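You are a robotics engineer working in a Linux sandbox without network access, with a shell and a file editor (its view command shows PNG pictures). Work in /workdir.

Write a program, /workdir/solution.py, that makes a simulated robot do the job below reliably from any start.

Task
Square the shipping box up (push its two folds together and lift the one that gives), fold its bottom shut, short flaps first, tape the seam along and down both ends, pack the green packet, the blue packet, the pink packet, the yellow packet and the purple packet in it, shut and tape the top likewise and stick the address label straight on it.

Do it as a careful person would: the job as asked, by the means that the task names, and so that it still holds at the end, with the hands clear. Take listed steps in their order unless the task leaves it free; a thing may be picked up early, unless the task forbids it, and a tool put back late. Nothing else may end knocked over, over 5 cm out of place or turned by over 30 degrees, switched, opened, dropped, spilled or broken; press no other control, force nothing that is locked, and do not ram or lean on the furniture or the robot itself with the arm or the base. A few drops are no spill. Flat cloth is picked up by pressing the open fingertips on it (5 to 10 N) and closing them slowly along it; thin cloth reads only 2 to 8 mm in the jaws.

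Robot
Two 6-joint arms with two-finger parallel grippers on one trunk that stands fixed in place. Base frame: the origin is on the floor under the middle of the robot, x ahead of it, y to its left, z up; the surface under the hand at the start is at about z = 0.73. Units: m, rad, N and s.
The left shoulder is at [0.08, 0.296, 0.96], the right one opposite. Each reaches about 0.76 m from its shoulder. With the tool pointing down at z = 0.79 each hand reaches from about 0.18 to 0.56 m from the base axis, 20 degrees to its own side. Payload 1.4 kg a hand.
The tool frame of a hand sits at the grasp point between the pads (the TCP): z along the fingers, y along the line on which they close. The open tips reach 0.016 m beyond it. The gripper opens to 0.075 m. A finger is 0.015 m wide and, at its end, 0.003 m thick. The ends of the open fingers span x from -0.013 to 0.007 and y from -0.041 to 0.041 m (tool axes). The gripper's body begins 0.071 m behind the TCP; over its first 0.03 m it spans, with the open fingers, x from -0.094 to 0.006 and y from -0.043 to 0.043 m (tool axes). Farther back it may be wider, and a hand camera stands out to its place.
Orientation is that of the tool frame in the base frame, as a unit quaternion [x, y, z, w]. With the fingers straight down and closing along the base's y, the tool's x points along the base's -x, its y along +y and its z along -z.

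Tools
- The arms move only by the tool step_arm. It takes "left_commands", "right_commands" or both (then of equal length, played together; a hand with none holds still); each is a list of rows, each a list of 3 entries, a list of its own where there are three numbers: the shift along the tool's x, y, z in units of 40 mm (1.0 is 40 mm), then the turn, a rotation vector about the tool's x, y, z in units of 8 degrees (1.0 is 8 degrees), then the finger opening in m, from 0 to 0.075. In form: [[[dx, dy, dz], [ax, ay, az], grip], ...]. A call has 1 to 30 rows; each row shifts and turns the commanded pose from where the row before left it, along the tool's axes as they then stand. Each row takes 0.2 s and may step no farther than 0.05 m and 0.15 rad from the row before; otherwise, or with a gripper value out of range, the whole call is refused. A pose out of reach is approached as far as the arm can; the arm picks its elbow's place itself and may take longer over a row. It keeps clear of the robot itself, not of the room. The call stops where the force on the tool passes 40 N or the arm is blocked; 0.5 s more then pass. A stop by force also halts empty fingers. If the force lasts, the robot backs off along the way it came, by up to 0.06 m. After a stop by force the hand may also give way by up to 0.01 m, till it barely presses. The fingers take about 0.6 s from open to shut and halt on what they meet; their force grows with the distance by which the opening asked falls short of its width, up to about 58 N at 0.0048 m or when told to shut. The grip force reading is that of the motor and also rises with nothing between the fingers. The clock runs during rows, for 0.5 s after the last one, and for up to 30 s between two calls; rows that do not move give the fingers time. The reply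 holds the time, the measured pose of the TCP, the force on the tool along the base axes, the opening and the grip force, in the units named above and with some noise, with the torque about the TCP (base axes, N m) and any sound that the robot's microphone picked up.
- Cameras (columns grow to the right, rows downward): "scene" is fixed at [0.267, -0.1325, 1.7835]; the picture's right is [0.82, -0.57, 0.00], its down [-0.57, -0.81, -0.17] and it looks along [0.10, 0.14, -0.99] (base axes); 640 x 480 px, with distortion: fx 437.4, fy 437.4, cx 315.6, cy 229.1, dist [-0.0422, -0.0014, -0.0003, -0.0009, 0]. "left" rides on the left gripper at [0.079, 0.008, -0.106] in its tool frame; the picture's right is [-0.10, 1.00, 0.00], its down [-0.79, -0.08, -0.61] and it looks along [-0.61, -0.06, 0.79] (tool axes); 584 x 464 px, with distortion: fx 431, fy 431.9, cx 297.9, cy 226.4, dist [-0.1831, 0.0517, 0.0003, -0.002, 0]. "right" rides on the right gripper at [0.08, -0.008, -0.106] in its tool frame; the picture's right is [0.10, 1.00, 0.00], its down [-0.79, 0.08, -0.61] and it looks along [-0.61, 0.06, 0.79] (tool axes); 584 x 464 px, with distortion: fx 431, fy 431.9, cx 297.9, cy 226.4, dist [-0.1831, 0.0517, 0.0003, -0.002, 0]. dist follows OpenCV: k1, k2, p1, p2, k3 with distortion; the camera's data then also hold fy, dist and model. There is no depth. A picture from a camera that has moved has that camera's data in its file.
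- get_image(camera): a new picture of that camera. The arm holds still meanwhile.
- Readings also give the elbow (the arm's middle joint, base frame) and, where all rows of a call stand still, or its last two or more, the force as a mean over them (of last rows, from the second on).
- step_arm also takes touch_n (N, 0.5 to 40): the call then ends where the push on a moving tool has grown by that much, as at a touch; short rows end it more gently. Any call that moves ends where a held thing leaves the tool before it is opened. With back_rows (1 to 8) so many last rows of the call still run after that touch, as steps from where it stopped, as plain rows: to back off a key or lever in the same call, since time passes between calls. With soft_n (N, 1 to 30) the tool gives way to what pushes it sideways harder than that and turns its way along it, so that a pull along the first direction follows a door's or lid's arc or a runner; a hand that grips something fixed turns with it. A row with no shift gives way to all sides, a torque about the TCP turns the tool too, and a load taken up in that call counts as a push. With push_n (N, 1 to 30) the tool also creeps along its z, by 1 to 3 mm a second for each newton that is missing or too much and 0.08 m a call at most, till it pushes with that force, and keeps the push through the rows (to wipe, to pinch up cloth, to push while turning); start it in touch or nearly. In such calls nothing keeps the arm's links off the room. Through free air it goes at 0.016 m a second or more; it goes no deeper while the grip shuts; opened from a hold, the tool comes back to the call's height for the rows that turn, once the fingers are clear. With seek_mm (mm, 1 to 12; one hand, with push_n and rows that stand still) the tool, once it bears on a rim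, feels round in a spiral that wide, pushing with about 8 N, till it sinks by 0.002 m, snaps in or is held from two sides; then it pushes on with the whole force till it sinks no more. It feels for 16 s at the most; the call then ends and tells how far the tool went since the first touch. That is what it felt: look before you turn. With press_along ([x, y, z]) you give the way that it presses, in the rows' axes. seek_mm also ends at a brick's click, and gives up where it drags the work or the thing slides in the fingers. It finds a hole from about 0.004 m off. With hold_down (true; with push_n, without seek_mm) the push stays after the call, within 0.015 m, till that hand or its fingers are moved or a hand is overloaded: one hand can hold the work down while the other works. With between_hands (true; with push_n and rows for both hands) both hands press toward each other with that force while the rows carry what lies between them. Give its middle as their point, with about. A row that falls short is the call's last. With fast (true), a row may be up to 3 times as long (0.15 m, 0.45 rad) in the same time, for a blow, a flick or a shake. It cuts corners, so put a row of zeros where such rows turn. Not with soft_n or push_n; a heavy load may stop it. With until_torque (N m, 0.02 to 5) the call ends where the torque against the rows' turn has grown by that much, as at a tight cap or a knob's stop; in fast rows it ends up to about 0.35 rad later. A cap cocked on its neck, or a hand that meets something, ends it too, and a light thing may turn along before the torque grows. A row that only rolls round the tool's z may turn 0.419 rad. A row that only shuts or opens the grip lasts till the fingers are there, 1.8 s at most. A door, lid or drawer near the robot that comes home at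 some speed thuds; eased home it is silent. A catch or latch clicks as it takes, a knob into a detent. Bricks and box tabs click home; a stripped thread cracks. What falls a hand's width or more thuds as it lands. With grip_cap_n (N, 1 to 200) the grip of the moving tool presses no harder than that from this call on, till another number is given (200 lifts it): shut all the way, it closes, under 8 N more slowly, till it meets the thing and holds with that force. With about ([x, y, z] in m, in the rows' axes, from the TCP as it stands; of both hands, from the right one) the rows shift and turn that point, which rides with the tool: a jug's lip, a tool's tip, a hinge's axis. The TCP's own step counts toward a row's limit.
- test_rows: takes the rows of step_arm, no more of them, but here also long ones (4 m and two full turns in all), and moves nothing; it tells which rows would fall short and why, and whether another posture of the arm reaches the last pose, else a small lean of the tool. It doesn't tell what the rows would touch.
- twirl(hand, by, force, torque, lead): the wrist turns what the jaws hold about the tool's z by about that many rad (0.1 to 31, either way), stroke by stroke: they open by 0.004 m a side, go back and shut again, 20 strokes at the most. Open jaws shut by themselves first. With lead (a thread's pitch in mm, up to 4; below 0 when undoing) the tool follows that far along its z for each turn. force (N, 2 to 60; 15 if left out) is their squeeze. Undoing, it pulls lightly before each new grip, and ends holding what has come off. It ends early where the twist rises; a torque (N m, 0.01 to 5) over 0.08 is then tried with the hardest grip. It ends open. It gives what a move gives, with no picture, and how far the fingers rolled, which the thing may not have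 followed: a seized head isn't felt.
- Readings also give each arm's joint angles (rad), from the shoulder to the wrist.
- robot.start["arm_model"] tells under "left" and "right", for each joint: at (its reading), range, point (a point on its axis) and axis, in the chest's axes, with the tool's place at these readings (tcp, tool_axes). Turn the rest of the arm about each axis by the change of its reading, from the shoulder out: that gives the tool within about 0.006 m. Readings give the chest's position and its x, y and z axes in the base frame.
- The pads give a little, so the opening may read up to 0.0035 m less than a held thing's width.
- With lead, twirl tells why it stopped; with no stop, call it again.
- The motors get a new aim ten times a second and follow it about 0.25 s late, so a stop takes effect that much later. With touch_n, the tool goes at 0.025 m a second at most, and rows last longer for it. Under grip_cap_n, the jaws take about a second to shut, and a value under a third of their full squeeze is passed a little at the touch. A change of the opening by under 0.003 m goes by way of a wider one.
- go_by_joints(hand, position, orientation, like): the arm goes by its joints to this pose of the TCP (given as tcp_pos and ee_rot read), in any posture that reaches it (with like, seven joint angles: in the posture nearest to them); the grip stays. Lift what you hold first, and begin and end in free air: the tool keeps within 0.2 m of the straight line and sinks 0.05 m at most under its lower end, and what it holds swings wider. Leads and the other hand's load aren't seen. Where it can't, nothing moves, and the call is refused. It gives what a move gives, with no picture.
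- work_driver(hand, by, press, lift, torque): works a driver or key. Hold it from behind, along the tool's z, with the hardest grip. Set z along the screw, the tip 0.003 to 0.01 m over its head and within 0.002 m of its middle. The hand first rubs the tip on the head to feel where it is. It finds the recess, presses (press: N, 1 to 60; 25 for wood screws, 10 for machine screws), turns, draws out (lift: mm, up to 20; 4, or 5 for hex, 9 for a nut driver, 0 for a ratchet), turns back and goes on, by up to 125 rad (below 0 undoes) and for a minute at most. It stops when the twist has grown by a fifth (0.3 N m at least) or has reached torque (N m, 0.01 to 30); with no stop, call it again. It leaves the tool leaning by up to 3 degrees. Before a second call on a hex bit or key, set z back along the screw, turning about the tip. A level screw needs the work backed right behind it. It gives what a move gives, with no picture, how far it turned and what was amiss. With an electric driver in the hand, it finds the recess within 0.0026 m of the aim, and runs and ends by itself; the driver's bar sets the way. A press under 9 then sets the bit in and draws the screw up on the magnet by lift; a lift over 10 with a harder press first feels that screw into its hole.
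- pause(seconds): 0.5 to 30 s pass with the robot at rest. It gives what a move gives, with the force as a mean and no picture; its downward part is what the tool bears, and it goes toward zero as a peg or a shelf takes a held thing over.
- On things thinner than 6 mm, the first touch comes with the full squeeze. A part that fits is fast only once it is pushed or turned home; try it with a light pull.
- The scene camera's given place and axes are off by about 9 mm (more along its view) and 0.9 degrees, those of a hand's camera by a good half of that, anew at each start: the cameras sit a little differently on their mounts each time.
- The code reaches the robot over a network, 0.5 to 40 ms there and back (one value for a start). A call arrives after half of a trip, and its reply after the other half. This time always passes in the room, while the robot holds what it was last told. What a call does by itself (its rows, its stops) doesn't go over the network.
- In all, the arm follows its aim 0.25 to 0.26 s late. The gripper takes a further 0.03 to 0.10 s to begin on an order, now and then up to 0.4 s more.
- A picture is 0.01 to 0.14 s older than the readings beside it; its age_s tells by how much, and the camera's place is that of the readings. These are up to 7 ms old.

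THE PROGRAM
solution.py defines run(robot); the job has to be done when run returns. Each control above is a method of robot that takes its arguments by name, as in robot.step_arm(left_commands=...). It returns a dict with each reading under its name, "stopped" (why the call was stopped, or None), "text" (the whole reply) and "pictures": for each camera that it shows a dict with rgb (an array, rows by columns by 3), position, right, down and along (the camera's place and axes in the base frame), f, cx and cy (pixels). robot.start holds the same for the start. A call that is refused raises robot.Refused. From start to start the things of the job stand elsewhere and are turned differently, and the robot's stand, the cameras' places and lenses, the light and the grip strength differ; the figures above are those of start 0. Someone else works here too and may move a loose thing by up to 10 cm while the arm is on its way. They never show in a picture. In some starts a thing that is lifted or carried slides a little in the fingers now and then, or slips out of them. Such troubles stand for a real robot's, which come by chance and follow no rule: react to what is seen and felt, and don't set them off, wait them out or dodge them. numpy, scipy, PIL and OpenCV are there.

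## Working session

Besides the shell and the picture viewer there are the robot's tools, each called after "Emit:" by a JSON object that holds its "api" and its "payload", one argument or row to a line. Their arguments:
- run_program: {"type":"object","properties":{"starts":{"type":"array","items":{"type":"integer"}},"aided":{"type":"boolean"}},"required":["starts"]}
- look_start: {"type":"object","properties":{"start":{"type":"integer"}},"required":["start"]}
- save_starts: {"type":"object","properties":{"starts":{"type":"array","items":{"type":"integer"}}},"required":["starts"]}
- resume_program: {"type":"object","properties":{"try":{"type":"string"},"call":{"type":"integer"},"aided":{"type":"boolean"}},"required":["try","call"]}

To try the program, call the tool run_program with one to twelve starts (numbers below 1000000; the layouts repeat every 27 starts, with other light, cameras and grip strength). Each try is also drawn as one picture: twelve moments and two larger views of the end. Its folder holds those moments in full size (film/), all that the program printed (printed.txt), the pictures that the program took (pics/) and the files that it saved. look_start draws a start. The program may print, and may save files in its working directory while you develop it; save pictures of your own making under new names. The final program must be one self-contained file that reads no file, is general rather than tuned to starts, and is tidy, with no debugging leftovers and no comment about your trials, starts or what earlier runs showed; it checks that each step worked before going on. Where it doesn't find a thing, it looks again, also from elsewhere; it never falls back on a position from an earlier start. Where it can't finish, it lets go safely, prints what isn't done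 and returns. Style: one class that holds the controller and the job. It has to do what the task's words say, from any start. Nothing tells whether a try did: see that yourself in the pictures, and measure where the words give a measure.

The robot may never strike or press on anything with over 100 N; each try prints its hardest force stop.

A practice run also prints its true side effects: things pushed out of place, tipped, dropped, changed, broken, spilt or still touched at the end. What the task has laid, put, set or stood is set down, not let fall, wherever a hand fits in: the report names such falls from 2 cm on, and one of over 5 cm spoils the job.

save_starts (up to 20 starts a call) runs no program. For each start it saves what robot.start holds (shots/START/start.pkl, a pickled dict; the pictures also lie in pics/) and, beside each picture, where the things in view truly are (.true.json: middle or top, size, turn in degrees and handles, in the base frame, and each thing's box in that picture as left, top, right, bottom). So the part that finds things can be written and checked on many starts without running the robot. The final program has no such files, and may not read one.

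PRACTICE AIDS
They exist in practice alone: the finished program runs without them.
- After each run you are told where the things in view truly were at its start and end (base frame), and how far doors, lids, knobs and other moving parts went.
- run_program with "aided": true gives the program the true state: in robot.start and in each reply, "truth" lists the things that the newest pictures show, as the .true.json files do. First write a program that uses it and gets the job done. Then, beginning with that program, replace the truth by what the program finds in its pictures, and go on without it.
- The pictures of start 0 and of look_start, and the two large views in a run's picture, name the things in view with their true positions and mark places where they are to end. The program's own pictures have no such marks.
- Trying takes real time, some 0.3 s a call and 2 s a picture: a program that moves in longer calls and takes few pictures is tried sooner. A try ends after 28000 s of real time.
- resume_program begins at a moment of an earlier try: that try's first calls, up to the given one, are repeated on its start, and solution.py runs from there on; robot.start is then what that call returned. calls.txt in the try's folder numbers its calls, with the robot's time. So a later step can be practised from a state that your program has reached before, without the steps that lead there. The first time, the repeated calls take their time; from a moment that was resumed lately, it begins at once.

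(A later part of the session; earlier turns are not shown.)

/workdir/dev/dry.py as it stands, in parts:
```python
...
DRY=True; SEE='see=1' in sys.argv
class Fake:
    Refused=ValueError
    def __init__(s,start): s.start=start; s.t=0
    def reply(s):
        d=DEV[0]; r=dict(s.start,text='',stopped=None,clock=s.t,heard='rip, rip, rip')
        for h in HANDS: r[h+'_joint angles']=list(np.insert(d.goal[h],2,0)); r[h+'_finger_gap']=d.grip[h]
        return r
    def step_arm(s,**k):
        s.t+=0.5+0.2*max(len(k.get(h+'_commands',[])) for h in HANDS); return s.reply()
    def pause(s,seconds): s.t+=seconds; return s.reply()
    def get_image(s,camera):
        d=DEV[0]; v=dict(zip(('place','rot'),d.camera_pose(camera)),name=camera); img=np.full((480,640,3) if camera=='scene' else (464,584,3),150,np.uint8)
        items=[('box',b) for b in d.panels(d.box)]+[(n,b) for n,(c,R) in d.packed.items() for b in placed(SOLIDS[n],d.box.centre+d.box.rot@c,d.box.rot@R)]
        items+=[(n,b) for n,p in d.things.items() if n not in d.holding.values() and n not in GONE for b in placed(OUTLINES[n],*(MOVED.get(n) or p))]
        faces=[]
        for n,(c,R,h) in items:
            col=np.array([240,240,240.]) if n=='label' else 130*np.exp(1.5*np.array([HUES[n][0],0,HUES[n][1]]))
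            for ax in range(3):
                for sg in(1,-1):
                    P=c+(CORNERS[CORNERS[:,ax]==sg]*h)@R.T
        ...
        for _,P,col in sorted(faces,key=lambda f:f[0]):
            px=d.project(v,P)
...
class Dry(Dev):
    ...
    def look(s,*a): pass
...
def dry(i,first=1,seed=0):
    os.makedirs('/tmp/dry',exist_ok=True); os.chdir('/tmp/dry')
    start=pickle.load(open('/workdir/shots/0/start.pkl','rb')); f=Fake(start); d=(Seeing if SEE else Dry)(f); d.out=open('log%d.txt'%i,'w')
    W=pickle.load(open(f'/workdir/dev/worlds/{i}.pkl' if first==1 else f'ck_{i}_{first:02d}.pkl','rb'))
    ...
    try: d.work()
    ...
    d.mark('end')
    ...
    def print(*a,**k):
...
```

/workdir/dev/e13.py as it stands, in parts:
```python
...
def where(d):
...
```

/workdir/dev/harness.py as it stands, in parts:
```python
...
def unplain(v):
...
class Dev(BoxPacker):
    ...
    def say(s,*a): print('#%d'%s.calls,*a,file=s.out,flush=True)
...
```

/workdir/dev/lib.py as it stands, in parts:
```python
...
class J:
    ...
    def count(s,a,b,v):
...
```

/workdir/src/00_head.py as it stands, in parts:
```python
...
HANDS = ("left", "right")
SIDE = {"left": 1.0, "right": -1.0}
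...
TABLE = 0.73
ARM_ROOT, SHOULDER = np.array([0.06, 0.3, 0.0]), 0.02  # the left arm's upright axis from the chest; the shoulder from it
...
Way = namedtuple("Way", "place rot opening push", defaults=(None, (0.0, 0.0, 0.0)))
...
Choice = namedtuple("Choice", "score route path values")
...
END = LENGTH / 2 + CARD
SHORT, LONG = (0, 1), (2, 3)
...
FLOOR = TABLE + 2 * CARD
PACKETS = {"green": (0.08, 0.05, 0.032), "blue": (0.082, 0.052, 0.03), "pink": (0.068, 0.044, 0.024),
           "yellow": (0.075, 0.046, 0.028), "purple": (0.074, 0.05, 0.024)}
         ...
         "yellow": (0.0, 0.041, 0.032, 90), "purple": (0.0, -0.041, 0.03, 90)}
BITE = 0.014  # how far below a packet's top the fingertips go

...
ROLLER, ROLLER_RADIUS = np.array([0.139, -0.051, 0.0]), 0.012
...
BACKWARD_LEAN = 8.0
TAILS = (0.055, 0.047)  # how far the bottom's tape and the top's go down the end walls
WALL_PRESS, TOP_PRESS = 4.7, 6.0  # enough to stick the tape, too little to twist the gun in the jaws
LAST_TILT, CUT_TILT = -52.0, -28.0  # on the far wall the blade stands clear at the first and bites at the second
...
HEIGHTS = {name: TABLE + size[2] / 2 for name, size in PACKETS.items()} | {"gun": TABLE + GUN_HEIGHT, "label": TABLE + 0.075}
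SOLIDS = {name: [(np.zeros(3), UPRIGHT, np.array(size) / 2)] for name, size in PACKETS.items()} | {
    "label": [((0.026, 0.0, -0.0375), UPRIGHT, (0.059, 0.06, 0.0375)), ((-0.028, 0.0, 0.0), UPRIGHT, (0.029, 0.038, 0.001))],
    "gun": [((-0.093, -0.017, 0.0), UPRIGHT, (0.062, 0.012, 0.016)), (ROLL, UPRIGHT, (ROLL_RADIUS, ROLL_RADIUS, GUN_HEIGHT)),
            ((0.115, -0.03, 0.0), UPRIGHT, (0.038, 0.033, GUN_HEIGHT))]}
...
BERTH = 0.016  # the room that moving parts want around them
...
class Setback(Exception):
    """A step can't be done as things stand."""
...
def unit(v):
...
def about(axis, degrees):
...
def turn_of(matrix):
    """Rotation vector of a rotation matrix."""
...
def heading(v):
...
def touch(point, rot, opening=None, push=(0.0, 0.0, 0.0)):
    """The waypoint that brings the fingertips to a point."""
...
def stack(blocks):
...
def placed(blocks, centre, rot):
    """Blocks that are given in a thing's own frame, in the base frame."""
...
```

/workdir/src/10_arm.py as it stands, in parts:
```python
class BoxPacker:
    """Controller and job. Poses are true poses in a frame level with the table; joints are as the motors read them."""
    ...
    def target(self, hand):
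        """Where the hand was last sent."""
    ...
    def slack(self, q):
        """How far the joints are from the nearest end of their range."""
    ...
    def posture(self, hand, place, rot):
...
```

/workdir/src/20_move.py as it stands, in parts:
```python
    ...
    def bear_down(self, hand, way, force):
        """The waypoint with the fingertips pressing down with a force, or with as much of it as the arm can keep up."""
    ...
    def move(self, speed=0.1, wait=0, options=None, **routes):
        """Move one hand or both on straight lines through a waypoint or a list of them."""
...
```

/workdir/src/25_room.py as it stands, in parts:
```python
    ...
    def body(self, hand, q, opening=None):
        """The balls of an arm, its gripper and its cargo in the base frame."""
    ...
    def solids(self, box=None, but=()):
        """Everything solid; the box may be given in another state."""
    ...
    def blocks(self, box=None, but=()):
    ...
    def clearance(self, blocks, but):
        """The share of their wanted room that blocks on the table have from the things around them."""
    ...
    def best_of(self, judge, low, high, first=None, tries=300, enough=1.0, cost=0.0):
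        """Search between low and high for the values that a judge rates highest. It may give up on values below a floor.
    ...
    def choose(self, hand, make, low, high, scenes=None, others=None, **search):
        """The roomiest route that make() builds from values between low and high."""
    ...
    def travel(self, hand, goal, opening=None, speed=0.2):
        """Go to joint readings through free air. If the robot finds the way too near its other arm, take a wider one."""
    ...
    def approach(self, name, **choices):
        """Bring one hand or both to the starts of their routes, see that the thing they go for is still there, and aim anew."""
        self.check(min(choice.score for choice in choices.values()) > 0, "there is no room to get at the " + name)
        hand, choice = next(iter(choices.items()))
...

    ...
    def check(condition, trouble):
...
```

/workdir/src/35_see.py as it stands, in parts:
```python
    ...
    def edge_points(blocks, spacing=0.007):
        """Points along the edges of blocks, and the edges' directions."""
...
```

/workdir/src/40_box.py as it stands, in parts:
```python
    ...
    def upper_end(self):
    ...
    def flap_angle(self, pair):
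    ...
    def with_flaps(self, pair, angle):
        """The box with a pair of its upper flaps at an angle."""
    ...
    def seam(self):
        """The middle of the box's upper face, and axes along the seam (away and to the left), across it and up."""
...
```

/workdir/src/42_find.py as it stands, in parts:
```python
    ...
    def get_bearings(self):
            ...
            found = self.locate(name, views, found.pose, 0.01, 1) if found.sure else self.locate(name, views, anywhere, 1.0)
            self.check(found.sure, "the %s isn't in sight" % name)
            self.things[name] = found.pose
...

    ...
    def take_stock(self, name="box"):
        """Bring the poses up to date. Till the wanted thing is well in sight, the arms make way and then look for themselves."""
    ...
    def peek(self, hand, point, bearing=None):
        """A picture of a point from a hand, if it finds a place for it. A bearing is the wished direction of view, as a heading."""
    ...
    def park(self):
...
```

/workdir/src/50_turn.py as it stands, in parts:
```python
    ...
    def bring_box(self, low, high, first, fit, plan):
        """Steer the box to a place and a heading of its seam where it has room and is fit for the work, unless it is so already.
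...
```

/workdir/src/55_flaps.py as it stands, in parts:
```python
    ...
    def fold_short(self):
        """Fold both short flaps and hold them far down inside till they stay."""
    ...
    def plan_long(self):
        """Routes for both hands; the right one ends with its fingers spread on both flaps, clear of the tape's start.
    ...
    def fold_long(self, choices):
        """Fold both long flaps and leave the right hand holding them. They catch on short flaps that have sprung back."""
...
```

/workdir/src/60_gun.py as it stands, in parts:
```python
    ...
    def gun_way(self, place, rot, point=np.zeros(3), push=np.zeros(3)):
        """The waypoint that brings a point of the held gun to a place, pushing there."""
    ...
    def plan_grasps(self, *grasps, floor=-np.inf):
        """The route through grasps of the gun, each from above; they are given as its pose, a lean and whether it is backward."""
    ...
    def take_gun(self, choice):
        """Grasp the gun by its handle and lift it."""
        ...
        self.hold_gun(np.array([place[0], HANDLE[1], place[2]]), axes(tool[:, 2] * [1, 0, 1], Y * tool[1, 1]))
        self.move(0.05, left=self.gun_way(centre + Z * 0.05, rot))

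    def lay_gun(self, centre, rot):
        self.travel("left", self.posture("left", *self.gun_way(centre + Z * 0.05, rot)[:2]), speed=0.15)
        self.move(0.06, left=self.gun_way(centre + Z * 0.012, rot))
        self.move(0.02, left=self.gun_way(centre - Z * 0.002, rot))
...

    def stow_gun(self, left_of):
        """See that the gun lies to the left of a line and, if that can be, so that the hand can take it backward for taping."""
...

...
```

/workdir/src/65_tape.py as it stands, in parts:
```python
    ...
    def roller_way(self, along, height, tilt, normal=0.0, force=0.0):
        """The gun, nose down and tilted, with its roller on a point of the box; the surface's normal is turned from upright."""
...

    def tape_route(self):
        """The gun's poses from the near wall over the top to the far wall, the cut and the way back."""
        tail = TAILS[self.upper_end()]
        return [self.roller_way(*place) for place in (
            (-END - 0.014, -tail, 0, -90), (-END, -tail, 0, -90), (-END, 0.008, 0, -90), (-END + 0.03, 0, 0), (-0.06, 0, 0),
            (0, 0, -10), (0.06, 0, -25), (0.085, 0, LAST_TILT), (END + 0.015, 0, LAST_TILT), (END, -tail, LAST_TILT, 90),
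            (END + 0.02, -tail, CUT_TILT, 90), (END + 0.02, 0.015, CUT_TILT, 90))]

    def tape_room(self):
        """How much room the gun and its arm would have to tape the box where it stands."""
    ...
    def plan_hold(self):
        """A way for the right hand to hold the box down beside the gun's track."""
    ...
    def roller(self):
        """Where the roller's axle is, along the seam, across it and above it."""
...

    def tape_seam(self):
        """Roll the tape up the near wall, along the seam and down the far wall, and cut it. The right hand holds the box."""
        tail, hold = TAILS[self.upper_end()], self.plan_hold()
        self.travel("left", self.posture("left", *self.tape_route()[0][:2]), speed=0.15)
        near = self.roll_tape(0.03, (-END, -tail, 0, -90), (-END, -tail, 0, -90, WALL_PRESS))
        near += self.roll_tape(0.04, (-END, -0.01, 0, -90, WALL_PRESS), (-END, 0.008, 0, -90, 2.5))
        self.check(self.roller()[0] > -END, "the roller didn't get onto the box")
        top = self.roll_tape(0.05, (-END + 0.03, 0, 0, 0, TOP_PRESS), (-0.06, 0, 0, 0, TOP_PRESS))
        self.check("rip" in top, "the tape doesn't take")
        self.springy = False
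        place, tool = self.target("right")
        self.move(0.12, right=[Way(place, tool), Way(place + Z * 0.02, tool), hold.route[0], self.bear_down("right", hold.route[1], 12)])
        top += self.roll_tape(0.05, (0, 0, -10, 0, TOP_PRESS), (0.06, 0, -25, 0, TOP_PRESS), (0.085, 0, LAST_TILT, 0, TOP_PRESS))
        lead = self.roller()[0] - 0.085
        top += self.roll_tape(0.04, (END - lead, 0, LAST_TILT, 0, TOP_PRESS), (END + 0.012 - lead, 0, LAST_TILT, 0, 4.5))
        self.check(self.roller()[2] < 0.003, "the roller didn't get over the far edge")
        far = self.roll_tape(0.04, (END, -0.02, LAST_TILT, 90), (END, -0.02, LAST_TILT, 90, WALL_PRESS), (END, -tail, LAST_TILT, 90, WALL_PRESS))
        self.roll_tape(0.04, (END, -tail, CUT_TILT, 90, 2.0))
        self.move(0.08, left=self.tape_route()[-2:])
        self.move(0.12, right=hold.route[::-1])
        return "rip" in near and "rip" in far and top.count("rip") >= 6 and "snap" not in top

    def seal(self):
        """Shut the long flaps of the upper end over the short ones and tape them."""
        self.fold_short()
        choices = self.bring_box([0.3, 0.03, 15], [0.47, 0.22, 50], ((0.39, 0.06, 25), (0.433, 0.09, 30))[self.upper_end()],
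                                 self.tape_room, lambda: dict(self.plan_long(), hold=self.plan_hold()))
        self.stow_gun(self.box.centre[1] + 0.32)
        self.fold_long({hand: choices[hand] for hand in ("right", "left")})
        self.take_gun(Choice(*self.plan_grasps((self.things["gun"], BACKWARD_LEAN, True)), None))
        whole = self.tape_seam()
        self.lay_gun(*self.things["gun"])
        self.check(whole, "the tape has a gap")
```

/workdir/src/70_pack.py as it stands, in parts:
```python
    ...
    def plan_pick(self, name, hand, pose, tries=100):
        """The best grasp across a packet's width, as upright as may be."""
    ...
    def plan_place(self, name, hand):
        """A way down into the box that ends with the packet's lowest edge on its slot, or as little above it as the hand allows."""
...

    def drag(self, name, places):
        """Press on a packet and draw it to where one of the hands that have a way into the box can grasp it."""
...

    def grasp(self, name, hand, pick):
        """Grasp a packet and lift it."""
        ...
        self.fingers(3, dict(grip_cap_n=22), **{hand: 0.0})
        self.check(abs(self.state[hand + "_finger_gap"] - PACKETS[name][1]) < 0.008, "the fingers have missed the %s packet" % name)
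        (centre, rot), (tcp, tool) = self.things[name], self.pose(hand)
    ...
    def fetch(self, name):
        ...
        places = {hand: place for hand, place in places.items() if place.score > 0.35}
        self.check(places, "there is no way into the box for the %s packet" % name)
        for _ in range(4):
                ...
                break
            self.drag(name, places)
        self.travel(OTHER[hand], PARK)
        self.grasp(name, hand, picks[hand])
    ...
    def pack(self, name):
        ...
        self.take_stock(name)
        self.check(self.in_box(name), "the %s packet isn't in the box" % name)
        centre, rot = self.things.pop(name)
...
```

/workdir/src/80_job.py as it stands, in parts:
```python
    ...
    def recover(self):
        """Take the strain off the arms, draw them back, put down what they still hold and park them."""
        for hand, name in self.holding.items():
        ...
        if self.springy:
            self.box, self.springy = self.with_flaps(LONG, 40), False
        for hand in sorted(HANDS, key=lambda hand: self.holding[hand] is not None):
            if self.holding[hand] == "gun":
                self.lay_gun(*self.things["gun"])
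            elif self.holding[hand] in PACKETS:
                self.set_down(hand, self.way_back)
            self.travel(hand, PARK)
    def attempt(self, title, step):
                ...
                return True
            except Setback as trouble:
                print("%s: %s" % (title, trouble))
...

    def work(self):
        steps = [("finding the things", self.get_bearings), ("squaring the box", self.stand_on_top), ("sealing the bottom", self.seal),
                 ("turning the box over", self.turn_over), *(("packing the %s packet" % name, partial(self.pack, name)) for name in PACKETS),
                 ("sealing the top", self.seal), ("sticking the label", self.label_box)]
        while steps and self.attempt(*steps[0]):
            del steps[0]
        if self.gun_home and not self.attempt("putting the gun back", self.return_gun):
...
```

```bash
cd /workdir; python3 - <<'EOF'
def sub(f,a,b,n=1):
    s=open(f).read(); assert s.count(a)>=1,(f,a); assert n!=1 or s.count(a)==1,(f,a,s.count(a)); open(f,'w').write(s.replace(a,b))
def cut(f,a,b,new):
    s=open(f).read(); i=s.index(a); k=s.index(b,i) if b else len(s); open(f,'w').write(s[:i]+new+s[k:])
G='src/60_gun.py'
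sub(G,"""        self.travel("left", self.posture("left", *self.gun_way(centre + Z * 0.05, rot)[:2]), speed=0.15)
        self.move(0.06, left=self.gun_way(centre + Z * 0.012, rot))""","""        self.travel("left", self.posture("left", *self.gun_way(centre + Z * 0.07, rot)[:2]), speed=0.15)
        self.move(0.06, left=self.gun_way(centre + Z * 0.016, rot))""")
sub(G,"self.move(0.05, left=self.gun_way(centre + Z * 0.05, rot))","self.move(0.05, left=self.gun_way(centre + Z * 0.06, rot))")
cut(G,"    def stow_gun(",None,'''    def gun_reach(self, pose):
        """How well the hand can grasp the gun if it lies so."""
        return max(self.plan_grasps((pose, lean, backward))[0] for backward in (False, True) for lean in (0, 15, 30, 45))

    def ready_grasp(self):
        return Choice(*self.plan_grasps((self.things["gun"], BACKWARD_LEAN, True)), None)

    def stow_gun(self, left_of):
        """See that the gun lies to the left of a line and, if that can be, so that the hand can take it backward for taping."""
        def outline(pose):
            return self.edge_points(placed(SOLIDS["gun"], *pose), 0.025)[0]

        def pose(x, y, yaw):
            centre, rot = np.array([x, 0.0, HEIGHTS["gun"]]), about(Z, yaw)
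            return centre + Y * (left_of + y - outline((centre, rot))[:, 1].min()), rot

        def judge(ready, backward, floor, lean, *values):
            there = pose(*values)
            room = min(self.clearance(placed(SOLIDS["gun"], *there), ["gun"]), (outline(there)[:, 0].min() - self.edge) / BERTH)
            score, route, path = self.plan_grasps((self.things["gun"], lean, backward), (there, lean, backward),
                                                  *[(there, BACKWARD_LEAN, True)] * ready, floor=np.inf if room < floor else floor)
            return min(score, room), route, path

        if "gun" in self.lost:
            self.take_stock("gun")
        if self.gun_reach(self.things["gun"]) < 0.4:
            self.drag("gun", self.gun_reach)
        clear = outline(self.things["gun"])[:, 1].min() > left_of - 0.025
        if clear and self.ready_grasp().score > 0.5:
            return
        for ready, backward in ((True, False), (True, True), (False, False), (False, True))[:2 if clear else 4]:
            choice = self.best_of(partial(judge, ready, backward), [0, 0.33, 0, -100], [45, 0.58, 0.08, 30], [20, 0.48, 0, -30], 400)
            if choice.score > 0.35:
                self.take_gun(choice)
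                self.lay_gun(*pose(*choice.values[1:]))
                return
        self.check(clear, "there is no place for the gun")

    def return_gun(self):
        """Put the gun back where it lay."""
        def judge(backward, floor, lean):
            return self.plan_grasps((self.things["gun"], lean, backward), (self.gun_home, lean, backward), floor=floor)

        for _ in range(4):
            self.take_stock("gun")
            (centre, rot), (home, home_rot) = self.things["gun"], self.gun_home
            if np.linalg.norm(centre - home) < 0.02 and np.linalg.norm(turn_of(rot @ home_rot.T)) < 0.2:
                return
            choice = max((self.best_of(partial(judge, backward), [0], [45], [20], 30) for backward in (False, True)), key=lambda choice: choice.score)
            if choice.score > 0.2:
                self.take_gun(choice)
                self.lay_gun(*self.gun_home)
            else:
                self.stow_gun(self.box.centre[1] + 0.25)
        raise Setback("the gun doesn't get back to its place")
''')
T='src/65_tape.py'
cut(T,"    def tape_route(","    def tape_room(",'''    def tape_route(self):
        """The gun's poses from the near wall over the top to the far wall, the cut and the way back."""
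        tail = TAILS[self.upper_end()]
        return [self.roller_way(*place) for place in (
            (-END - 0.014, -tail, 0, -90), (-END, -tail, 0, -90), (-END, 0.014, 0, -90), (-END + 0.03, 0, 0), (-0.06, 0, 0),
            (0, 0, -10), (0.06, 0, -25), (0.085, 0, LAST_TILT), (END + 0.018, 0, LAST_TILT), (END, -tail, LAST_TILT, 90),
            (END + 0.02, -tail, CUT_TILT, 90), (END + 0.02, 0.015, CUT_TILT, 90))]

''')
cut(T,"    def tape_seam(",None,'''    def tape_seam(self):
        """Roll the tape up the near wall, along the seam and down the far wall, and cut it. The right hand holds the box.

        Under pressure the roller would jump at the box's edges and leave gaps, so it is lifted round them.
        """
        tail, hold = TAILS[self.upper_end()], self.plan_hold()
        self.travel("left", self.posture("left", *self.tape_route()[0][:2]), speed=0.15)
        near = self.roll_tape(0.03, (-END, -tail, 0, -90), (-END, -tail, 0, -90, WALL_PRESS))
        near += self.roll_tape(0.03, (-END, -0.017, 0, -90, WALL_PRESS))
        wall = self.roller()[0] + ROLLER_RADIUS
        top = self.roll_tape(0.05, (wall, -0.017, 0, -90), (wall - 0.002, 0.014, 0, -90), (wall + 0.014, 0.002, 0))
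        top += self.roll_tape(0.04, (wall + 0.014, 0, 0), (wall + 0.014, 0, 0, 0, TOP_PRESS))
        self.check(self.roller()[2] > -0.005, "the roller didn't get onto the box")
        top += self.roll_tape(0.05, (-0.06, 0, 0, 0, TOP_PRESS))
        self.check("rip" in top, "the tape doesn't take")
        self.springy, level = False, self.roller()[2] - ROLLER_RADIUS
        place, tool = self.target("right")
        self.move(0.12, right=[Way(place, tool), Way(place + Z * 0.02, tool), hold.route[0], self.bear_down("right", hold.route[1], 12)])
        top += self.roll_tape(0.05, (0, 0, -10, 0, TOP_PRESS), (0.06, 0, -25, 0, TOP_PRESS), (0.085, 0, LAST_TILT, 0, TOP_PRESS))
        last = END - 0.012 - (self.roller()[0] - 0.085)
        top += self.roll_tape(0.03, (last, 0, LAST_TILT, 0, TOP_PRESS))
        far = self.roll_tape(0.05, (last, level, LAST_TILT), (END + 0.018, level, LAST_TILT), (END + 0.004, level - 0.014, LAST_TILT, 90))
        far += self.roll_tape(0.04, (END, level - 0.014, LAST_TILT, 90), (END, level - 0.014, LAST_TILT, 90, WALL_PRESS))
        self.check(self.roller()[2] < level + 0.005, "the roller didn't get over the far edge")
        far += self.roll_tape(0.03, (END, -tail, LAST_TILT, 90, WALL_PRESS))
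        cut = self.roll_tape(0.04, (END, -tail, CUT_TILT, 90, 2.0))
        self.move(0.08, left=self.tape_route()[-2:])
        self.move(0.12, right=hold.route[::-1])
        self.check("rip" in near and "rip" in far + cut and top.count("rip") >= 6 and "snap" not in top + far, "the tape has a gap")

    def seal(self):
        """Shut the long flaps of the upper end over the short ones and tape them."""
        self.fold_short()
        choices = self.bring_box([0.3, 0.03, 15], [0.47, 0.22, 50], ((0.39, 0.06, 25), (0.433, 0.09, 30))[self.upper_end()],
                                 self.tape_room, lambda: dict(self.plan_long(), hold=self.plan_hold()))
        self.stow_gun(self.box.centre[1] + 0.32)
        self.check(self.ready_grasp().score > 0.2, "the gun doesn't lie ready")
        self.fold_long({hand: choices[hand] for hand in ("right", "left")})
        self.take_gun(self.ready_grasp())
        self.tape_seam()
''')
P='src/70_pack.py'
cut(P,"    def drag(","    def grasp(",'''    def drag(self, name, worth):
        """Press on a thing, on its roll if it is the gun, and draw it to where its pose is worth most."""
        (centre, rot), scene = self.things[name], self.blocks(but=[name])
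        (middle, _, half), press = (SOLIDS[name][1], 9.0) if name == "gun" else (SOLIDS[name][0], 3.5)
        outline = self.edge_points(placed(SOLIDS[name], centre, rot), 0.02)[0] * [1, 1, 0] + Z * (TABLE + 0.02)

        def free(shift):
            gaps = [self.gaps(outline + shift * share, scene).min() for share in np.linspace(0, 1, 7)]
            return min(gaps) > min(0.012, gaps[0] - 0.001) and centre[0] + shift[0] > self.edge + 0.05

        def route(shift, u, v, spin, yaw, lean, last_lean):
            point, draw = centre + rot @ (middle + [u, v, half[2]]), unit(shift) * 5 * (name == "gun") - Z * press
            return [touch(point + shift * share + Z * up, about(Z, yaw) @ about(Y, 180 - lean - (last_lean - lean) * share) @ about(Z, spin),
                          0.0, push) for share, up, push in ((0, 0.025, 0 * Z), (0, 0.003, 0 * Z), (0, 0.001, -press * Z), (0.5, 0.001, draw),
                                                             (1, 0.001, draw), (1, 0.001, 0 * Z), (1, 0.025, 0 * Z))]

        shifts = [about(Z, yaw) @ X * length for length in (0.04, 0.08, 0.12, 0.17) for yaw in range(0, 360, 20)]
        shifts = [shift for shift in shifts if shift[0] < 0.05 and free(shift)]
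        worths = [min(worth((centre + shift, rot)), 1.0) - np.linalg.norm(shift) for shift in shifts]
        plans = []
        for k in np.argsort(worths)[::-1][:12]:
            for hand in HANDS:
                ahead = heading(centre - ARM_ROOT * [1, SIDE[hand], 1])
                plan = self.choose(hand, partial(route, shifts[k]), [-0.6 * half[0], -0.4 * half[1], -180, ahead - 60, 0, 0],
                                   [0.6 * half[0], 0.4 * half[1], 180, ahead + 60, 65, 65], tries=250, cost=np.array([4, 8, 0, 0, 0, 0]))
                plans.append((min(plan.score, 0.6), worths[k], hand, plan, shifts[k]))
            if max(plan[0] for plan in plans) >= 0.6:
                break
        score, _, hand, plan, shift = max(plans, key=lambda plan: plan[:2], default=(0,) * 5)
        self.check(score > 0.25, "the %s is out of reach" % NAMES[name])
        self.approach(name, **{hand: plan})
        self.move(0.025, **{hand: plan.route[1:3]})
        self.move(0.06, **{hand: plan.route[3:]})
        self.things[name] = (centre + shift, rot)
        self.take_stock(name)

''')
sub(P,"            self.drag(name, places)\n","            self.drag(name, lambda pose: max(self.plan_pick(name, hand, pose, tries=24).score for hand in places))\n")
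sub(P,'"the fingers have missed the %s packet" % name','"the fingers have missed the " + NAMES[name]')
sub(P,'"there is no way into the box for the %s packet" % name','"there is no way into the box for the " + NAMES[name]')
sub(P,'''"the %s packet isn't in the box" % name''','''"the %s isn't in the box" % NAMES[name]''')
sub('src/25_room.py','"there is no room to get at the " + name','"there is no room to get at the " + NAMES[name]')
sub('src/42_find.py','''"the %s isn't in sight" % name''','''"the %s isn't in sight" % NAMES[name]''',2)
sub('src/00_head.py','BITE = 0.014','NAMES = {name: name + " packet" for name in PACKETS} | {"box": "box", "gun": "tape gun", "label": "label"}\nBITE = 0.014')
J='src/80_job.py'
sub(J,'''            self.box, self.springy = self.with_flaps(LONG, 40), False
        for hand in sorted(''','''            self.box, self.springy = self.with_flaps(LONG, 40), False
        self.clear_hands()

    def clear_hands(self):
        """Put down what the hands hold, and park them."""
        for hand in sorted(''')
sub(J,'"""Take the strain off the arms, draw them back, put down what they still hold and park them."""','"""Take the strain off the arms, draw them back and clear them."""')
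cut(J,"    def work(","        while steps and",'''    def work(self):
        steps = [("finding the things", self.get_bearings), ("squaring the box", self.stand_on_top),
                 ("sealing the bottom", self.seal), ("laying the tape gun down", self.clear_hands), ("turning the box over", self.turn_over),
                 *(("packing the " + NAMES[name], partial(self.pack, name)) for name in PACKETS),
                 ("sealing the top", self.seal), ("laying the tape gun down", self.clear_hands), ("sticking the label", self.label_box)]
''')
sub(J,"except Setback as trouble:","except (Setback, self.robot.Refused) as trouble:")
sub('dev/dry.py',"    Refused=ValueError\n","    class Refused(Exception): pass\n")
EOF
cat > dev/x1.py <<'EOF'
# logs tape sounds in small steps on the bottom seam, and takes pictures of the taped ends
FINE=(0,)
def roll_tape(s,speed,*places):
    if s.upper_end() not in FINE or DRY: r=BoxPacker.roll_tape(s,speed,*places); s.lastplace=places[-1]; return r
    out=[]
    for p in places:
        p=np.r_[p,0,0][:5]; a=np.r_[getattr(s,'lastplace',p),0,0][:5]
        n=int(np.linalg.norm((p-a)[:2])/0.009)+1 if p[4]>3 and a[4]>3 else 1
        for k in range(1,n+1): out+=BoxPacker.roll_tape(s,speed,tuple(a+(p-a)*k/n))
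        s.lastplace=tuple(p)
    return out
Dev.roll_tape=roll_tape
def clear_hands(s):
    had=s.holding['left']=='gun'
    BoxPacker.clear_hands(s)
    if had and s.flap_angle(LONG)>80 and not DRY and not s.springy:
        m,F=s.seam(); s.say('TAPEPICS'); s.look('scene')
        for hand,sg in(('right',-1),('left',1)):
            s.peek(hand,m+F@[sg*END,0,-0.03],heading(F@([1,0.7,0] if sg<0 else [-0.8,-1,0])))
        s.park()
Dev.clear_hands=clear_hands
EOF
(timeout 900 python3 dev/dry.py 9 see=1 > /tmp/d9.txt 2>&1 &) ; timeout 500 python3 dev/dry.py 7; cat /tmp/d9.txt; cat /tmp/dry/log7.txt | cut -c1-200 | tail; python3 dev/plot.py 7 10 2>&1 | tail -3
```

```text
 7 step 13 654s cpu 201 low: open_box=0.09 spot=0.00 #245 SETBACK the gun doesn't get back to its place return_gun
 9 step 9 370s cpu 146 low:  #194 SETBACK there is no way into the box for the purple packet fetch < pack
#187     bend right 46
#188     bend left 88
#188     bend right 88
#190 APPROACH take_gun gun left 1.50 
#211 STEP 11 laying the tape gun down t=570 cpu=198
#219 STEP 12 sticking the label t=590 cpu=198
#219 APPROACH take_label label right 0.87 [52.94]
#223 APPROACH stick_label box right 1.00 [40.]
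#245 STEP 13 putting the gun back t=654 cpu=200
#245 SETBACK the gun doesn't get back to its place return_gun
```

```bash
cd /workdir; grep -n "STEP 5" -A200 /tmp/dry/log9.txt | grep -v "seen 0.0" | cut -c1-200 | head -90; cat /tmp/dry/log7.txt | cut -c1-200 | head -40
```

```text
79:#112 STEP 5 packing the green packet t=245 cpu=82
80-#113     see box 1 0.01 SURE merit 2.92 seen 0.99 off [-1. -1.  0.] 
82-#113 SPOT bring_box 1.00 [ 0.35  0.09 80.  ] room 1.42 {'right': 1.0, 'left': 1.0} 0.8s
83-#113 APPROACH steer box left 1.00 [0. 0.]
84-#115     see box 1 0.01 SURE merit 2.82 seen 0.71 off [-1. -2.  0.] 
87-#121     see box 1 0.01 SURE merit 2.65 seen 0.41 off [ 1. -1.  0.] 
88-#121     see box 1 0.01 no merit 0.67 seen 0.53 off [-20. -24.   0.] 
89-#121     see box 1 0.01 no merit 1.11 seen 0.50 off [-12.  -7.   0.] 
91-#124     see box 1 0.01 SURE merit 2.76 seen 1.00 off [-0. -0.  0.] 
92-#124     see box 1 0.01 no merit 0.67 seen 1.00 off [-30. -16.   0.] 
93-#124     see box 1 0.01 SURE merit 2.45 seen 1.00 off [-13. -10.   0.] 
94-#124 APPROACH grasp green left 0.93 [-3.79  0.75 -5.42]
95-#127     see green 2 0.01 SURE merit 2.90 seen 1.00 off [-0. -0.  0.] 
96-#127     see box 1 0.01 SURE merit 2.75 seen 1.00 off [-0. -0.  0.] 
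98-#138     see box 1 0.01 no merit 2.26 seen 0.12 off [1. 1. 0.] 
99-#140     see box 1 0.01 SURE merit 2.65 seen 1.00 off [-0. -0.  0.] 
100-#140 STEP 6 packing the blue packet t=292 cpu=102
101-#141     see box 1 0.01 SURE merit 2.65 seen 1.00 off [-0. -0.  0.] 
102-#141 APPROACH grasp blue left 0.91 [-0.66 -0.19 -8.86]
103-#144     see blue 2 0.01 SURE merit 2.88 seen 1.00 off [-0. -0.  0.] 
104-#144     see box 1 0.01 SURE merit 2.62 seen 0.81 off [ 0. -1.  0.] 
106-#153     see box 1 0.01 no merit 2.17 seen 0.14 off [-1. -1.  0.] 
107-#155     see box 1 0.01 SURE merit 2.49 seen 1.00 off [-0. -0.  0.] 
108-#155 STEP 7 packing the pink packet t=313 cpu=114
109-#156     see box 1 0.01 SURE merit 2.49 seen 1.00 off [-0. -0.  0.] 
110-#156 APPROACH grasp pink left 0.87 [41.23 -0.29  0.29]
111-#159     see pink 2 0.01 SURE merit 2.92 seen 0.61 off [ 1. -0.  0.] 
112-#159     see box 1 0.01 SURE merit 2.58 seen 0.38 off [-1. -1.  0.] 
115-#170     see box 1 0.01 SURE merit 2.42 seen 1.00 off [-0. -0.  0.] 
116-#170 STEP 8 packing the yellow packet t=336 cpu=126
117-#171     see box 1 0.01 SURE merit 2.41 seen 1.00 off [-0. -0.  0.] 
118-#171 APPROACH drag yellow right 0.95 [  0.     0.    40.1  -38.73  50.99   3.17]
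119-#174     see yellow 2 0.01 SURE merit 2.96 seen 0.78 off [ 0. -0.  0.] 
120-#174     see box 1 0.01 SURE merit 2.41 seen 1.00 off [-0. -0.  0.] 
122-#177     see box 1 0.01 SURE merit 2.41 seen 1.00 off [-0. -0.  0.] 
124-#179     see box 1 0.01 SURE merit 2.41 seen 1.00 off [-0. -0.  0.] 
125-#179 APPROACH grasp yellow right 1.00 [0. 0. 0.]
126-#182     see yellow 2 0.01 SURE merit 2.89 seen 1.00 off [-0.  0.  0.] 
127-#182     see box 1 0.01 SURE merit 2.41 seen 1.00 off [-0. -0.  0.] 
129-#191     see yellow 1 0.01 no merit 0.57 seen 0.10 off [-18.   4.   0.] 
130-#191     see box 1 0.01 SURE merit 2.68 seen 0.33 off [-1.  1.  0.] 
131-#193     see box 1 0.01 SURE merit 2.42 seen 1.00 off [-0. -0.  0.] 
132-#193 STEP 9 packing the purple packet t=370 cpu=141
133-#194     see box 1 0.01 SURE merit 2.42 seen 1.00 off [-0. -0.  0.] 
134-#194 SETBACK there is no way into the box for the purple packet fetch < pack
#0 STEP 1 squaring the box t=0 cpu=0
#0 APPROACH drag gun left 1.00 [-0.    0.   15.51 25.67 15.2  44.47]
#4 APPROACH take_gun gun left 1.00 [  1.9    0.34   0.01 -55.25]
#14 APPROACH slide_flat box left 0.95 [-0.   -0.04  0.    5.38 40.  ] right 1.00 [-0.03 -0.28  3.58 19.75 40.  ]
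#21 APPROACH open_box box left 0.09  right 0.52 
#34 SPOT roll_box 0.00 [  0.426   0.193 102.751] room 0.00 {'left': 1.0, 'right': 0.72} 24.1s
#34 APPROACH roll_box box left 1.00 [-47.02   9.95  29.22] right 0.72 [120.     7.94 -28.4 ]
#41 STEP 2 sealing the bottom t=108 cpu=35
#41 APPROACH fold_short box right 1.00 [160.82  30.88  63.7   34.46  27.08  26.66   9.51  14.04] left 1.00 [154.27  25.82  42.15  55.71   9.39 -30.87   8.78 -12.27]
#44     bend left 141
#44     bend right 141
#46 SPOT bring_box 0.75 [ 0.341  0.032 29.764] room 0.86 {'right': 0.84, 'left': 0.75, 'hold': 0.99} 49.3s
#46 APPROACH steer box right 1.00 [ -0.04 -48.58]
#54 APPROACH fold_long box right 0.85 [ 0.07 54.   47.42 60.34 18.27] left 0.76 [ 87.67   6.68  67.57  27.74  -1.1  -32.69  42.09 -24.58]
#57     bend left 46
#57     bend right 46
#58     bend left 88
#58     bend right 88
#60 APPROACH take_gun gun left 1.50 
#81 STEP 3 laying the tape gun down t=224 cpu=104
#89 STEP 4 turning the box over t=244 cpu=105
#89 SPOT roll_box 0.98 [  0.412   0.248 107.511] room 1.02 {'left': 1.0, 'right': 0.98} 3.0s
#89 APPROACH roll_box box left 1.00 [-103.64   -2.66   39.04] right 0.98 [-17.58  32.16  -1.78]
#96 SPOT roll_box 0.93 [  0.363   0.214 114.872] room 1.02 {'right': 1.0, 'left': 0.93} 1.6s
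#96 APPROACH roll_box box right 1.00 [ 0.  0. 20.] left 0.93 [-60.   -25.95 -42.  ]
#103 STEP 5 packing the green packet t=296 cpu=113
#103 SPOT bring_box 1.00 [ 0.341  0.103 80.09 ] room 1.02 {'right': 1.0, 'left': 1.0} 1.1s
#103 APPROACH steer box left 1.00 [-0.02  5.11]
#110 APPROACH grasp green left 1.00 [0. 0. 0.]
#122 STEP 6 packing the blue packet t=334 cpu=121
#122 APPROACH drag blue left 1.00 [  -0.      0.   -130.19  -56.21    4.92    2.92]
#126 APPROACH grasp blue left 1.00 [0. 0. 0.]
#136 STEP 7 packing the pink packet t=370 cpu=130
#136 APPROACH grasp pink left 0.92 [21.17  1.94 -0.33]
#146 STEP 8 packing the yellow packet t=393 cpu=136
#146 APPROACH grasp yellow right 0.89 [13.24  7.29 -3.16]
#156 STEP 9 packing the purple packet t=414 cpu=140
#156 APPROACH drag purple left 0.63 [   0.      0.    -15.01 -104.37   20.26   51.35]
#161 APPROACH grasp purple right 0.84 [-20.84 -16.19   1.25]
#171 STEP 10 sealing the top t=459 cpu=149
```

View /workdir/v/a.png

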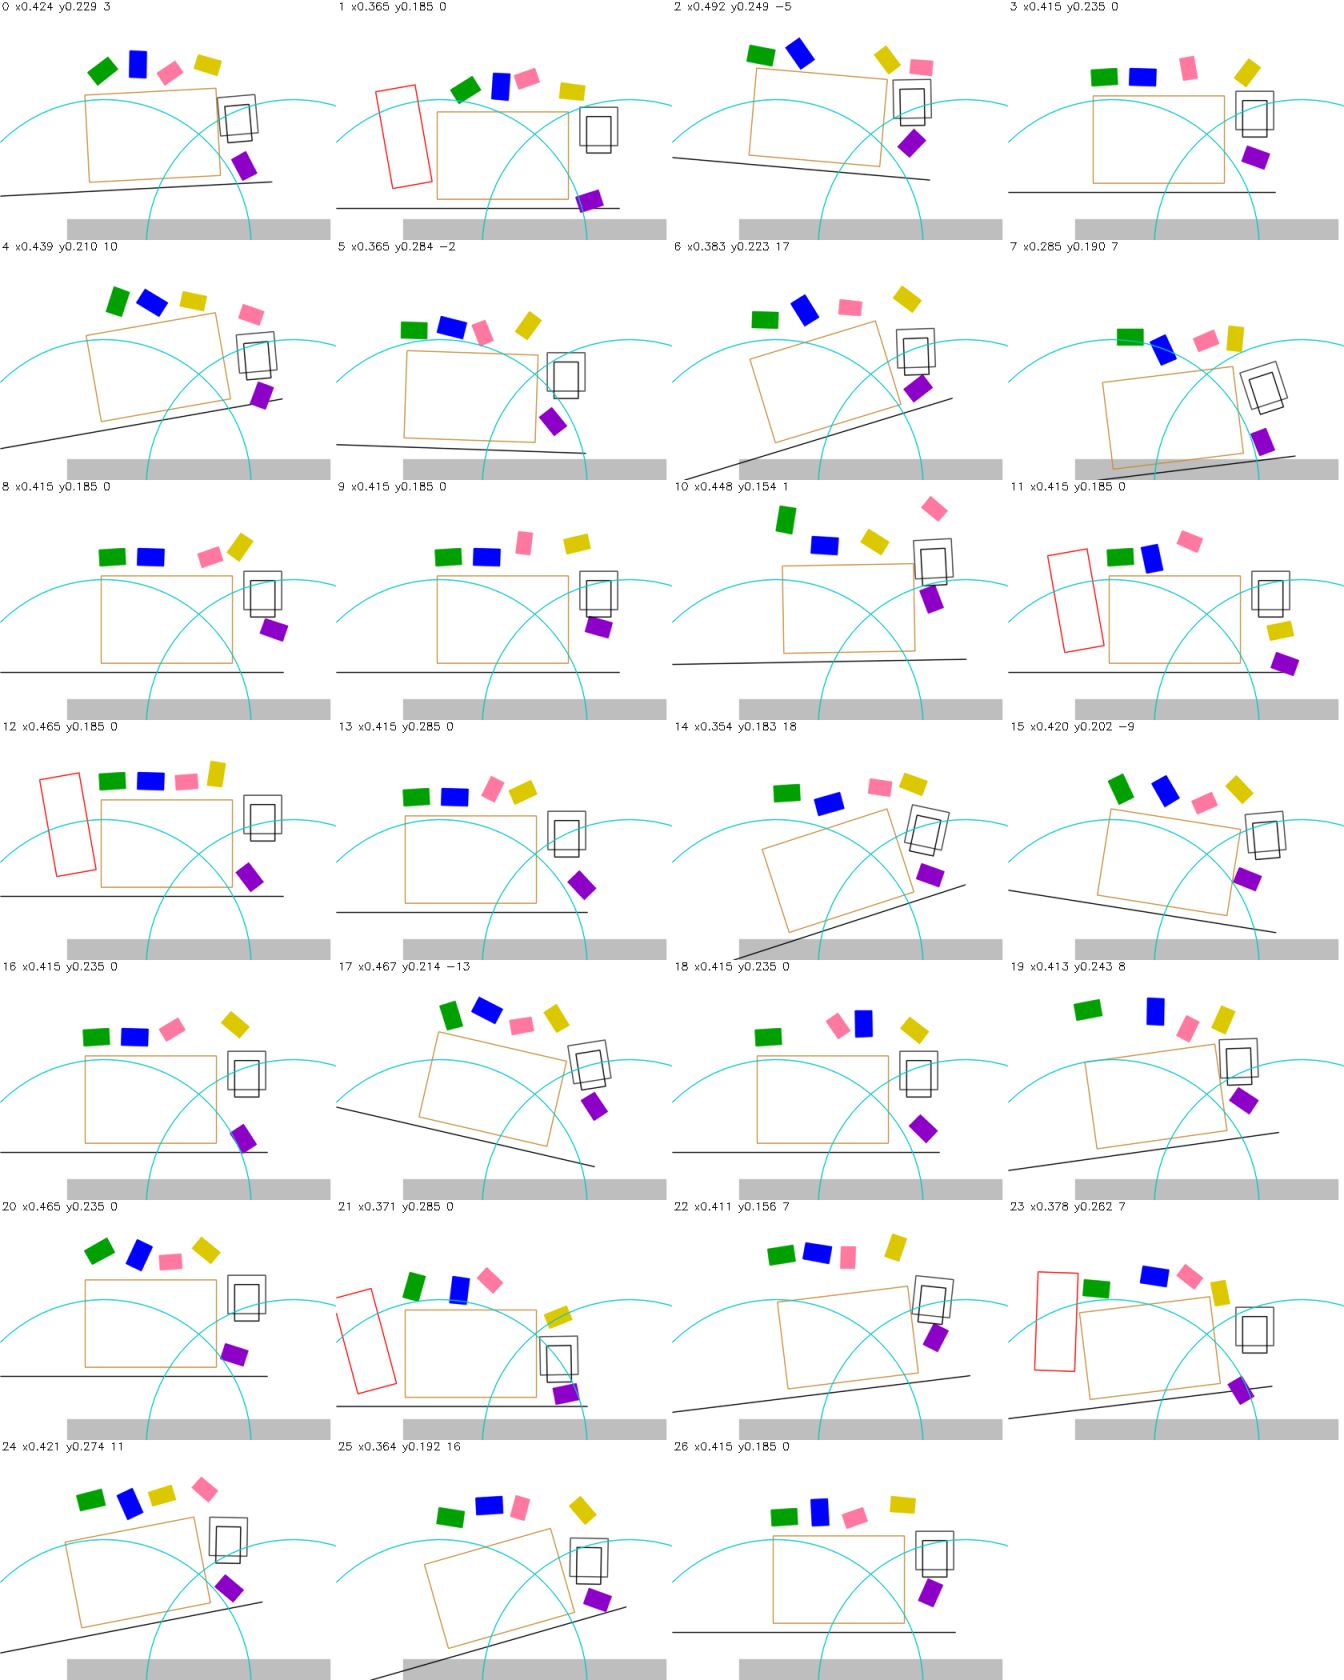

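```bash
cd /workdir; cat > dev/dl.py <<'EOF'
# exec me: d=load(layout, step) gives a dry Dev at a checkpoint
import sys; _a=sys.argv; sys.argv=['x']; __name__='dl'
exec(open('/workdir/dev/dry.py').read()); sys.argv=_a
def load(path,seed=0,cls=None):
    os.makedirs('/tmp/dl',exist_ok=True); W=pickle.load(open(path,'rb')); os.chdir('/tmp/dl')
    start=pickle.load(open('/workdir/shots/0/start.pkl','rb')); f=Fake(start); d=(cls or Dry)(f); d.out=sys.stdout
    d.__dict__.update({k:unplain(v) for k,v in W.items() if k in d.__dict__ and k not in d.SKIP}); d.layout=99; d.K=None; d.summary=[]; d.random=np.random.default_rng(seed)
    d.state=f.reply(); return d
EOF
cat > /tmp/t1.py <<'EOF'
exec(open('/workdir/dev/dl.py').read())
d=load('/tmp/dry/ck_9_09.pkl')
m,F=d.seam(); print(m,heading(F[:,0]))
for n,(c,R) in d.packed.items(): print(n,((d.box.centre+d.box.rot@c-np.r_[m[:2],FLOOR])@F).round(4),heading((F.T@d.box.rot@R)[:,0]))
for k in range(4):
  for h in HANDS:
    t=time.process_time(); c=d.plan_place('purple',h); print(h,'%.2f'%c.score,c.values.round(3),'slack %.2f'%d.slack(c.path),[round(float(d.room(d.body(h,q,0.058),d.blocks()).min()),2) for q in c.path],'%.1fs'%(time.process_time()-t))
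EOF
python3 /tmp/t1.py
```

```text
[0.351 0.088 0.845] 80.21347902916385
green [0.001 0.057 0.016] 0.058553556759685786
blue [ 0.001 -0.054  0.015] -0.1330038633062626
pink [0.001 0.003 0.012] -0.026965630838106828
yellow [0.001 0.04  0.046] 90.04856527602406
left 0.05 [-23.693   0.832   0.055   0.001   0.    -15.239  22.701   0.005   0.002] slack 0.59 [8.3, 5.1, 1.89, 0.17, 0.11] 2.3s
right 0.35 [-11.692   1.553   1.735   0.003   0.002 -24.629 -21.649  -0.053  -0.019] slack 0.06 [4.78, 1.75, 0.52, 0.45, 0.46] 2.7s
left -0.01 [-23.961 -14.865  -0.366   0.      0.    -32.003  21.222  -0.008  -0.002] slack 0.89 [6.47, 4.23, 1.24, 0.14, 0.09] 2.2s
right 0.37 [-13.104  -4.527   0.065  -0.      0.009 -17.366 -38.378  -0.039  -0.04 ] slack 0.06 [4.24, 1.89, 1.24, 0.88, 0.49] 2.2s
left -0.01 [-23.588  -1.536   0.055   0.001   0.012  -7.46   20.846   0.015  -0.038] slack 0.33 [9.13, 5.73, 2.14, 0.16, 0.11] 2.2s
right 0.38 [-13.345   2.228   0.31   -0.001   0.011 -14.802 -19.012  -0.003  -0.017] slack 0.08 [6.53, 3.44, 0.84, 0.54, 0.48] 2.2s
left -0.00 [-23.621   6.112   0.419   0.001   0.005  -9.885  30.861   0.033  -0.001] slack 0.50 [8.01, 5.27, 2.07, 0.12, 0.1] 2.0s
right 0.42 [-13.486   4.755   0.022  -0.001   0.001 -22.453  -4.867   0.024  -0.038] slack 0.10 [6.85, 3.89, 1.38, 0.84, 0.5] 2.0s
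```

```bash
cd /workdir; cat >> /tmp/t1.py <<'EOF'
names=['table','beam','leaf','cab']+[n for n,p in d.things.items() for b in SOLIDS[n]]+['wall%d'%i for i in range(4)]+['bf%d'%i for i in range(4)]+['tf%d'%i for i in range(4)]+list(d.packed)
S=d.solids(); print(len(S),len(names))
for h in HANDS:
  c=d.plan_place('purple',h); B=d.body(h,c.path[-1],0.058); p,R=c.route[-1][:2]; print(h,c.values.round(3),c.path[-1].round(2),d.low,d.high)
  out=[]
  for n,b in zip(names,S):
    g=(d.gaps(B[:,:3],stack([b]))-B[:,3]); sh=np.where(B[:,4]>0,g/np.maximum(B[:,4],1e-6),9); k=sh.argmin()
    if sh[k]<1: print('  ',n,'%.2f'%sh[k],'gap %.3f'%g[k],'ball',((B[k,:3]-p)@R).round(3))
EOF
sed -i 's/^for k in range(4):/for k in range(0):/' /tmp/t1.py; python3 /tmp/t1.py
```

```text
[0.351 0.088 0.845] 80.21347902916385
green [0.001 0.057 0.016] 0.058553556759685786
blue [ 0.001 -0.054  0.015] -0.1330038633062626
pink [0.001 0.003 0.012] -0.026965630838106828
yellow [0.001 0.04  0.046] 90.04856527602406
26 26
left [-23.693   0.832   0.055   0.001   0.    -15.239  22.701   0.005   0.002] [0.61 0.49 2.   0.25 1.73 0.41] [-2.583 -1.536  0.4   -1.536  0.035 -2.059] [3.019 2.059 3.054 1.536 3.107 2.059]
   wall2 0.12 gap 0.002 ball [ 0.096 -0.027 -0.101]
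   tf2 0.11 gap 0.002 ball [ 0.096 -0.027 -0.101]
   tf3 0.13 gap 0.002 ball [-0.098  0.056 -0.094]
right [-11.692   1.553   1.735   0.003   0.002 -24.629 -21.649  -0.053  -0.019] [ 1.01  0.92  1.26  0.88  1.77 -2.  ] [-2.583 -1.536  0.4   -1.536  0.035 -2.059] [3.019 2.059 3.054 1.536 3.107 2.059]
   tf2 0.74 gap 0.012 ball [-0.091 -0.059 -0.096]
   tf3 0.46 gap 0.007 ball [ 0.062  0.023 -0.107]
```

```bash
cd /workdir; cat > /tmp/t2.py <<'EOF'
exec(open('/workdir/dev/dl.py').read())
for L in (7,1,5,6,14,21,25):
  d=load('/workdir/dev/worlds/%d.pkl'%L)
  g=d.things['gun']; print(L,g[0],'%.0f'%heading(g[1][:,0]),'edge %.3f'%d.edge,[[round(float(d.plan_grasps((g,l,b))[0]),2) for l in (-20,-10,0,15,30,45)] for b in (False,True)])
d=load('/workdir/dev/worlds/7.pkl'); g=d.things['gun']
names=['table','beam','leaf','cab']+[n for n,p in d.things.items() for b in SOLIDS[n]]+['wall%d'%i for i in range(4)]+['bf%d'%i for i in range(4)]+['tf%d'%i for i in range(4)]+list(d.packed)
for l in (-20,-10,0):
  sc,route,path=d.plan_grasps((g,l,False)); print(l,path.round(2))
  for q,w in zip(path,route):
    B=d.body('left',q,0.05); p,R=w[:2]
    for n,b in zip(names,d.solids()):
      gp=(d.gaps(B[:,:3],stack([b]))-B[:,3]); sh=np.where(B[:,4]>0,gp/np.maximum(B[:,4],1e-6),9); k=sh.argmin()
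      if sh[k]<1: print('  ',n,'%.2f'%sh[k],'gap %.3f'%gp[k],'ball',((B[k,:3]-p)@R).round(3))
EOF
python3 /tmp/t2.py
```

```text
7 [0.312 0.42  0.759] 17 edge 0.180 [[1.5, 0.86, -0.42, -2.26, -2.26, -2.4], [-8.26, -8.1, -7.92, -7.59, -7.21, -23.51]]
1 [0.424 0.409 0.759] 10 edge 0.190 [[1.5, 1.5, 1.5, 1.5, 1.5, 1.32], [-8.41, -8.32, -8.23, -8.1, -8.03, -8.06]]
5 [0.428 0.507 0.759] 8 edge 0.180 [[1.09, 1.5, 1.5, 1.5, 1.5, 1.39], [-6.16, -5.77, -5.41, -4.97, -4.75, -4.9]]
6 [0.37  0.454 0.759] 27 edge 0.229 [[1.5, 1.5, 1.5, 1.5, 0.13, -0.81], [-8.49, -8.4, -8.31, -8.18, -8.09, -8.08]]
14 [0.337 0.414 0.759] 28 edge 0.222 [[1.5, 1.5, 1.5, -0.29, -1.16, -2.31], [-7.64, -7.38, -7.09, -6.63, -6.17, -5.88]]
21 [0.41  0.532 0.759] 15 edge 0.188 [[1.08, 1.5, 1.5, 1.5, 1.5, 1.39], [-6.59, -6.25, -5.94, -5.55, -5.37, -5.52]]
25 [0.355 0.423 0.759] 26 edge 0.236 [[1.5, 1.5, 1.5, 0.67, -0.9, -1.85], [-8.04, -7.87, -7.68, -7.4, -7.16, -7.06]]
-20 [[-0.37  0.51  1.94  1.03  1.6  -0.07]
 [-0.37  0.7   1.99  0.8   1.6  -0.07]]
   gun -2.94 gap -0.014 ball [-0.039  0.037 -0.023]
-10 [[-0.38  0.34  2.11  0.85  1.59 -0.08]
 [-0.38  0.54  2.18  0.58  1.59 -0.08]]
   beam 0.86 gap 0.014 ball [ 0.099  0.025 -0.102]
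   gun -2.08 gap -0.010 ball [-0.04   0.037 -0.023]
0 [[-0.38  0.17  2.29  0.67  1.57 -0.09]
 [-0.38  0.4   2.37  0.37  1.57 -0.09]]
   beam -0.42 gap -0.007 ball [ 0.098  0.025 -0.123]
   gun -0.97 gap -0.005 ball [-0.041  0.025 -0.022]
```

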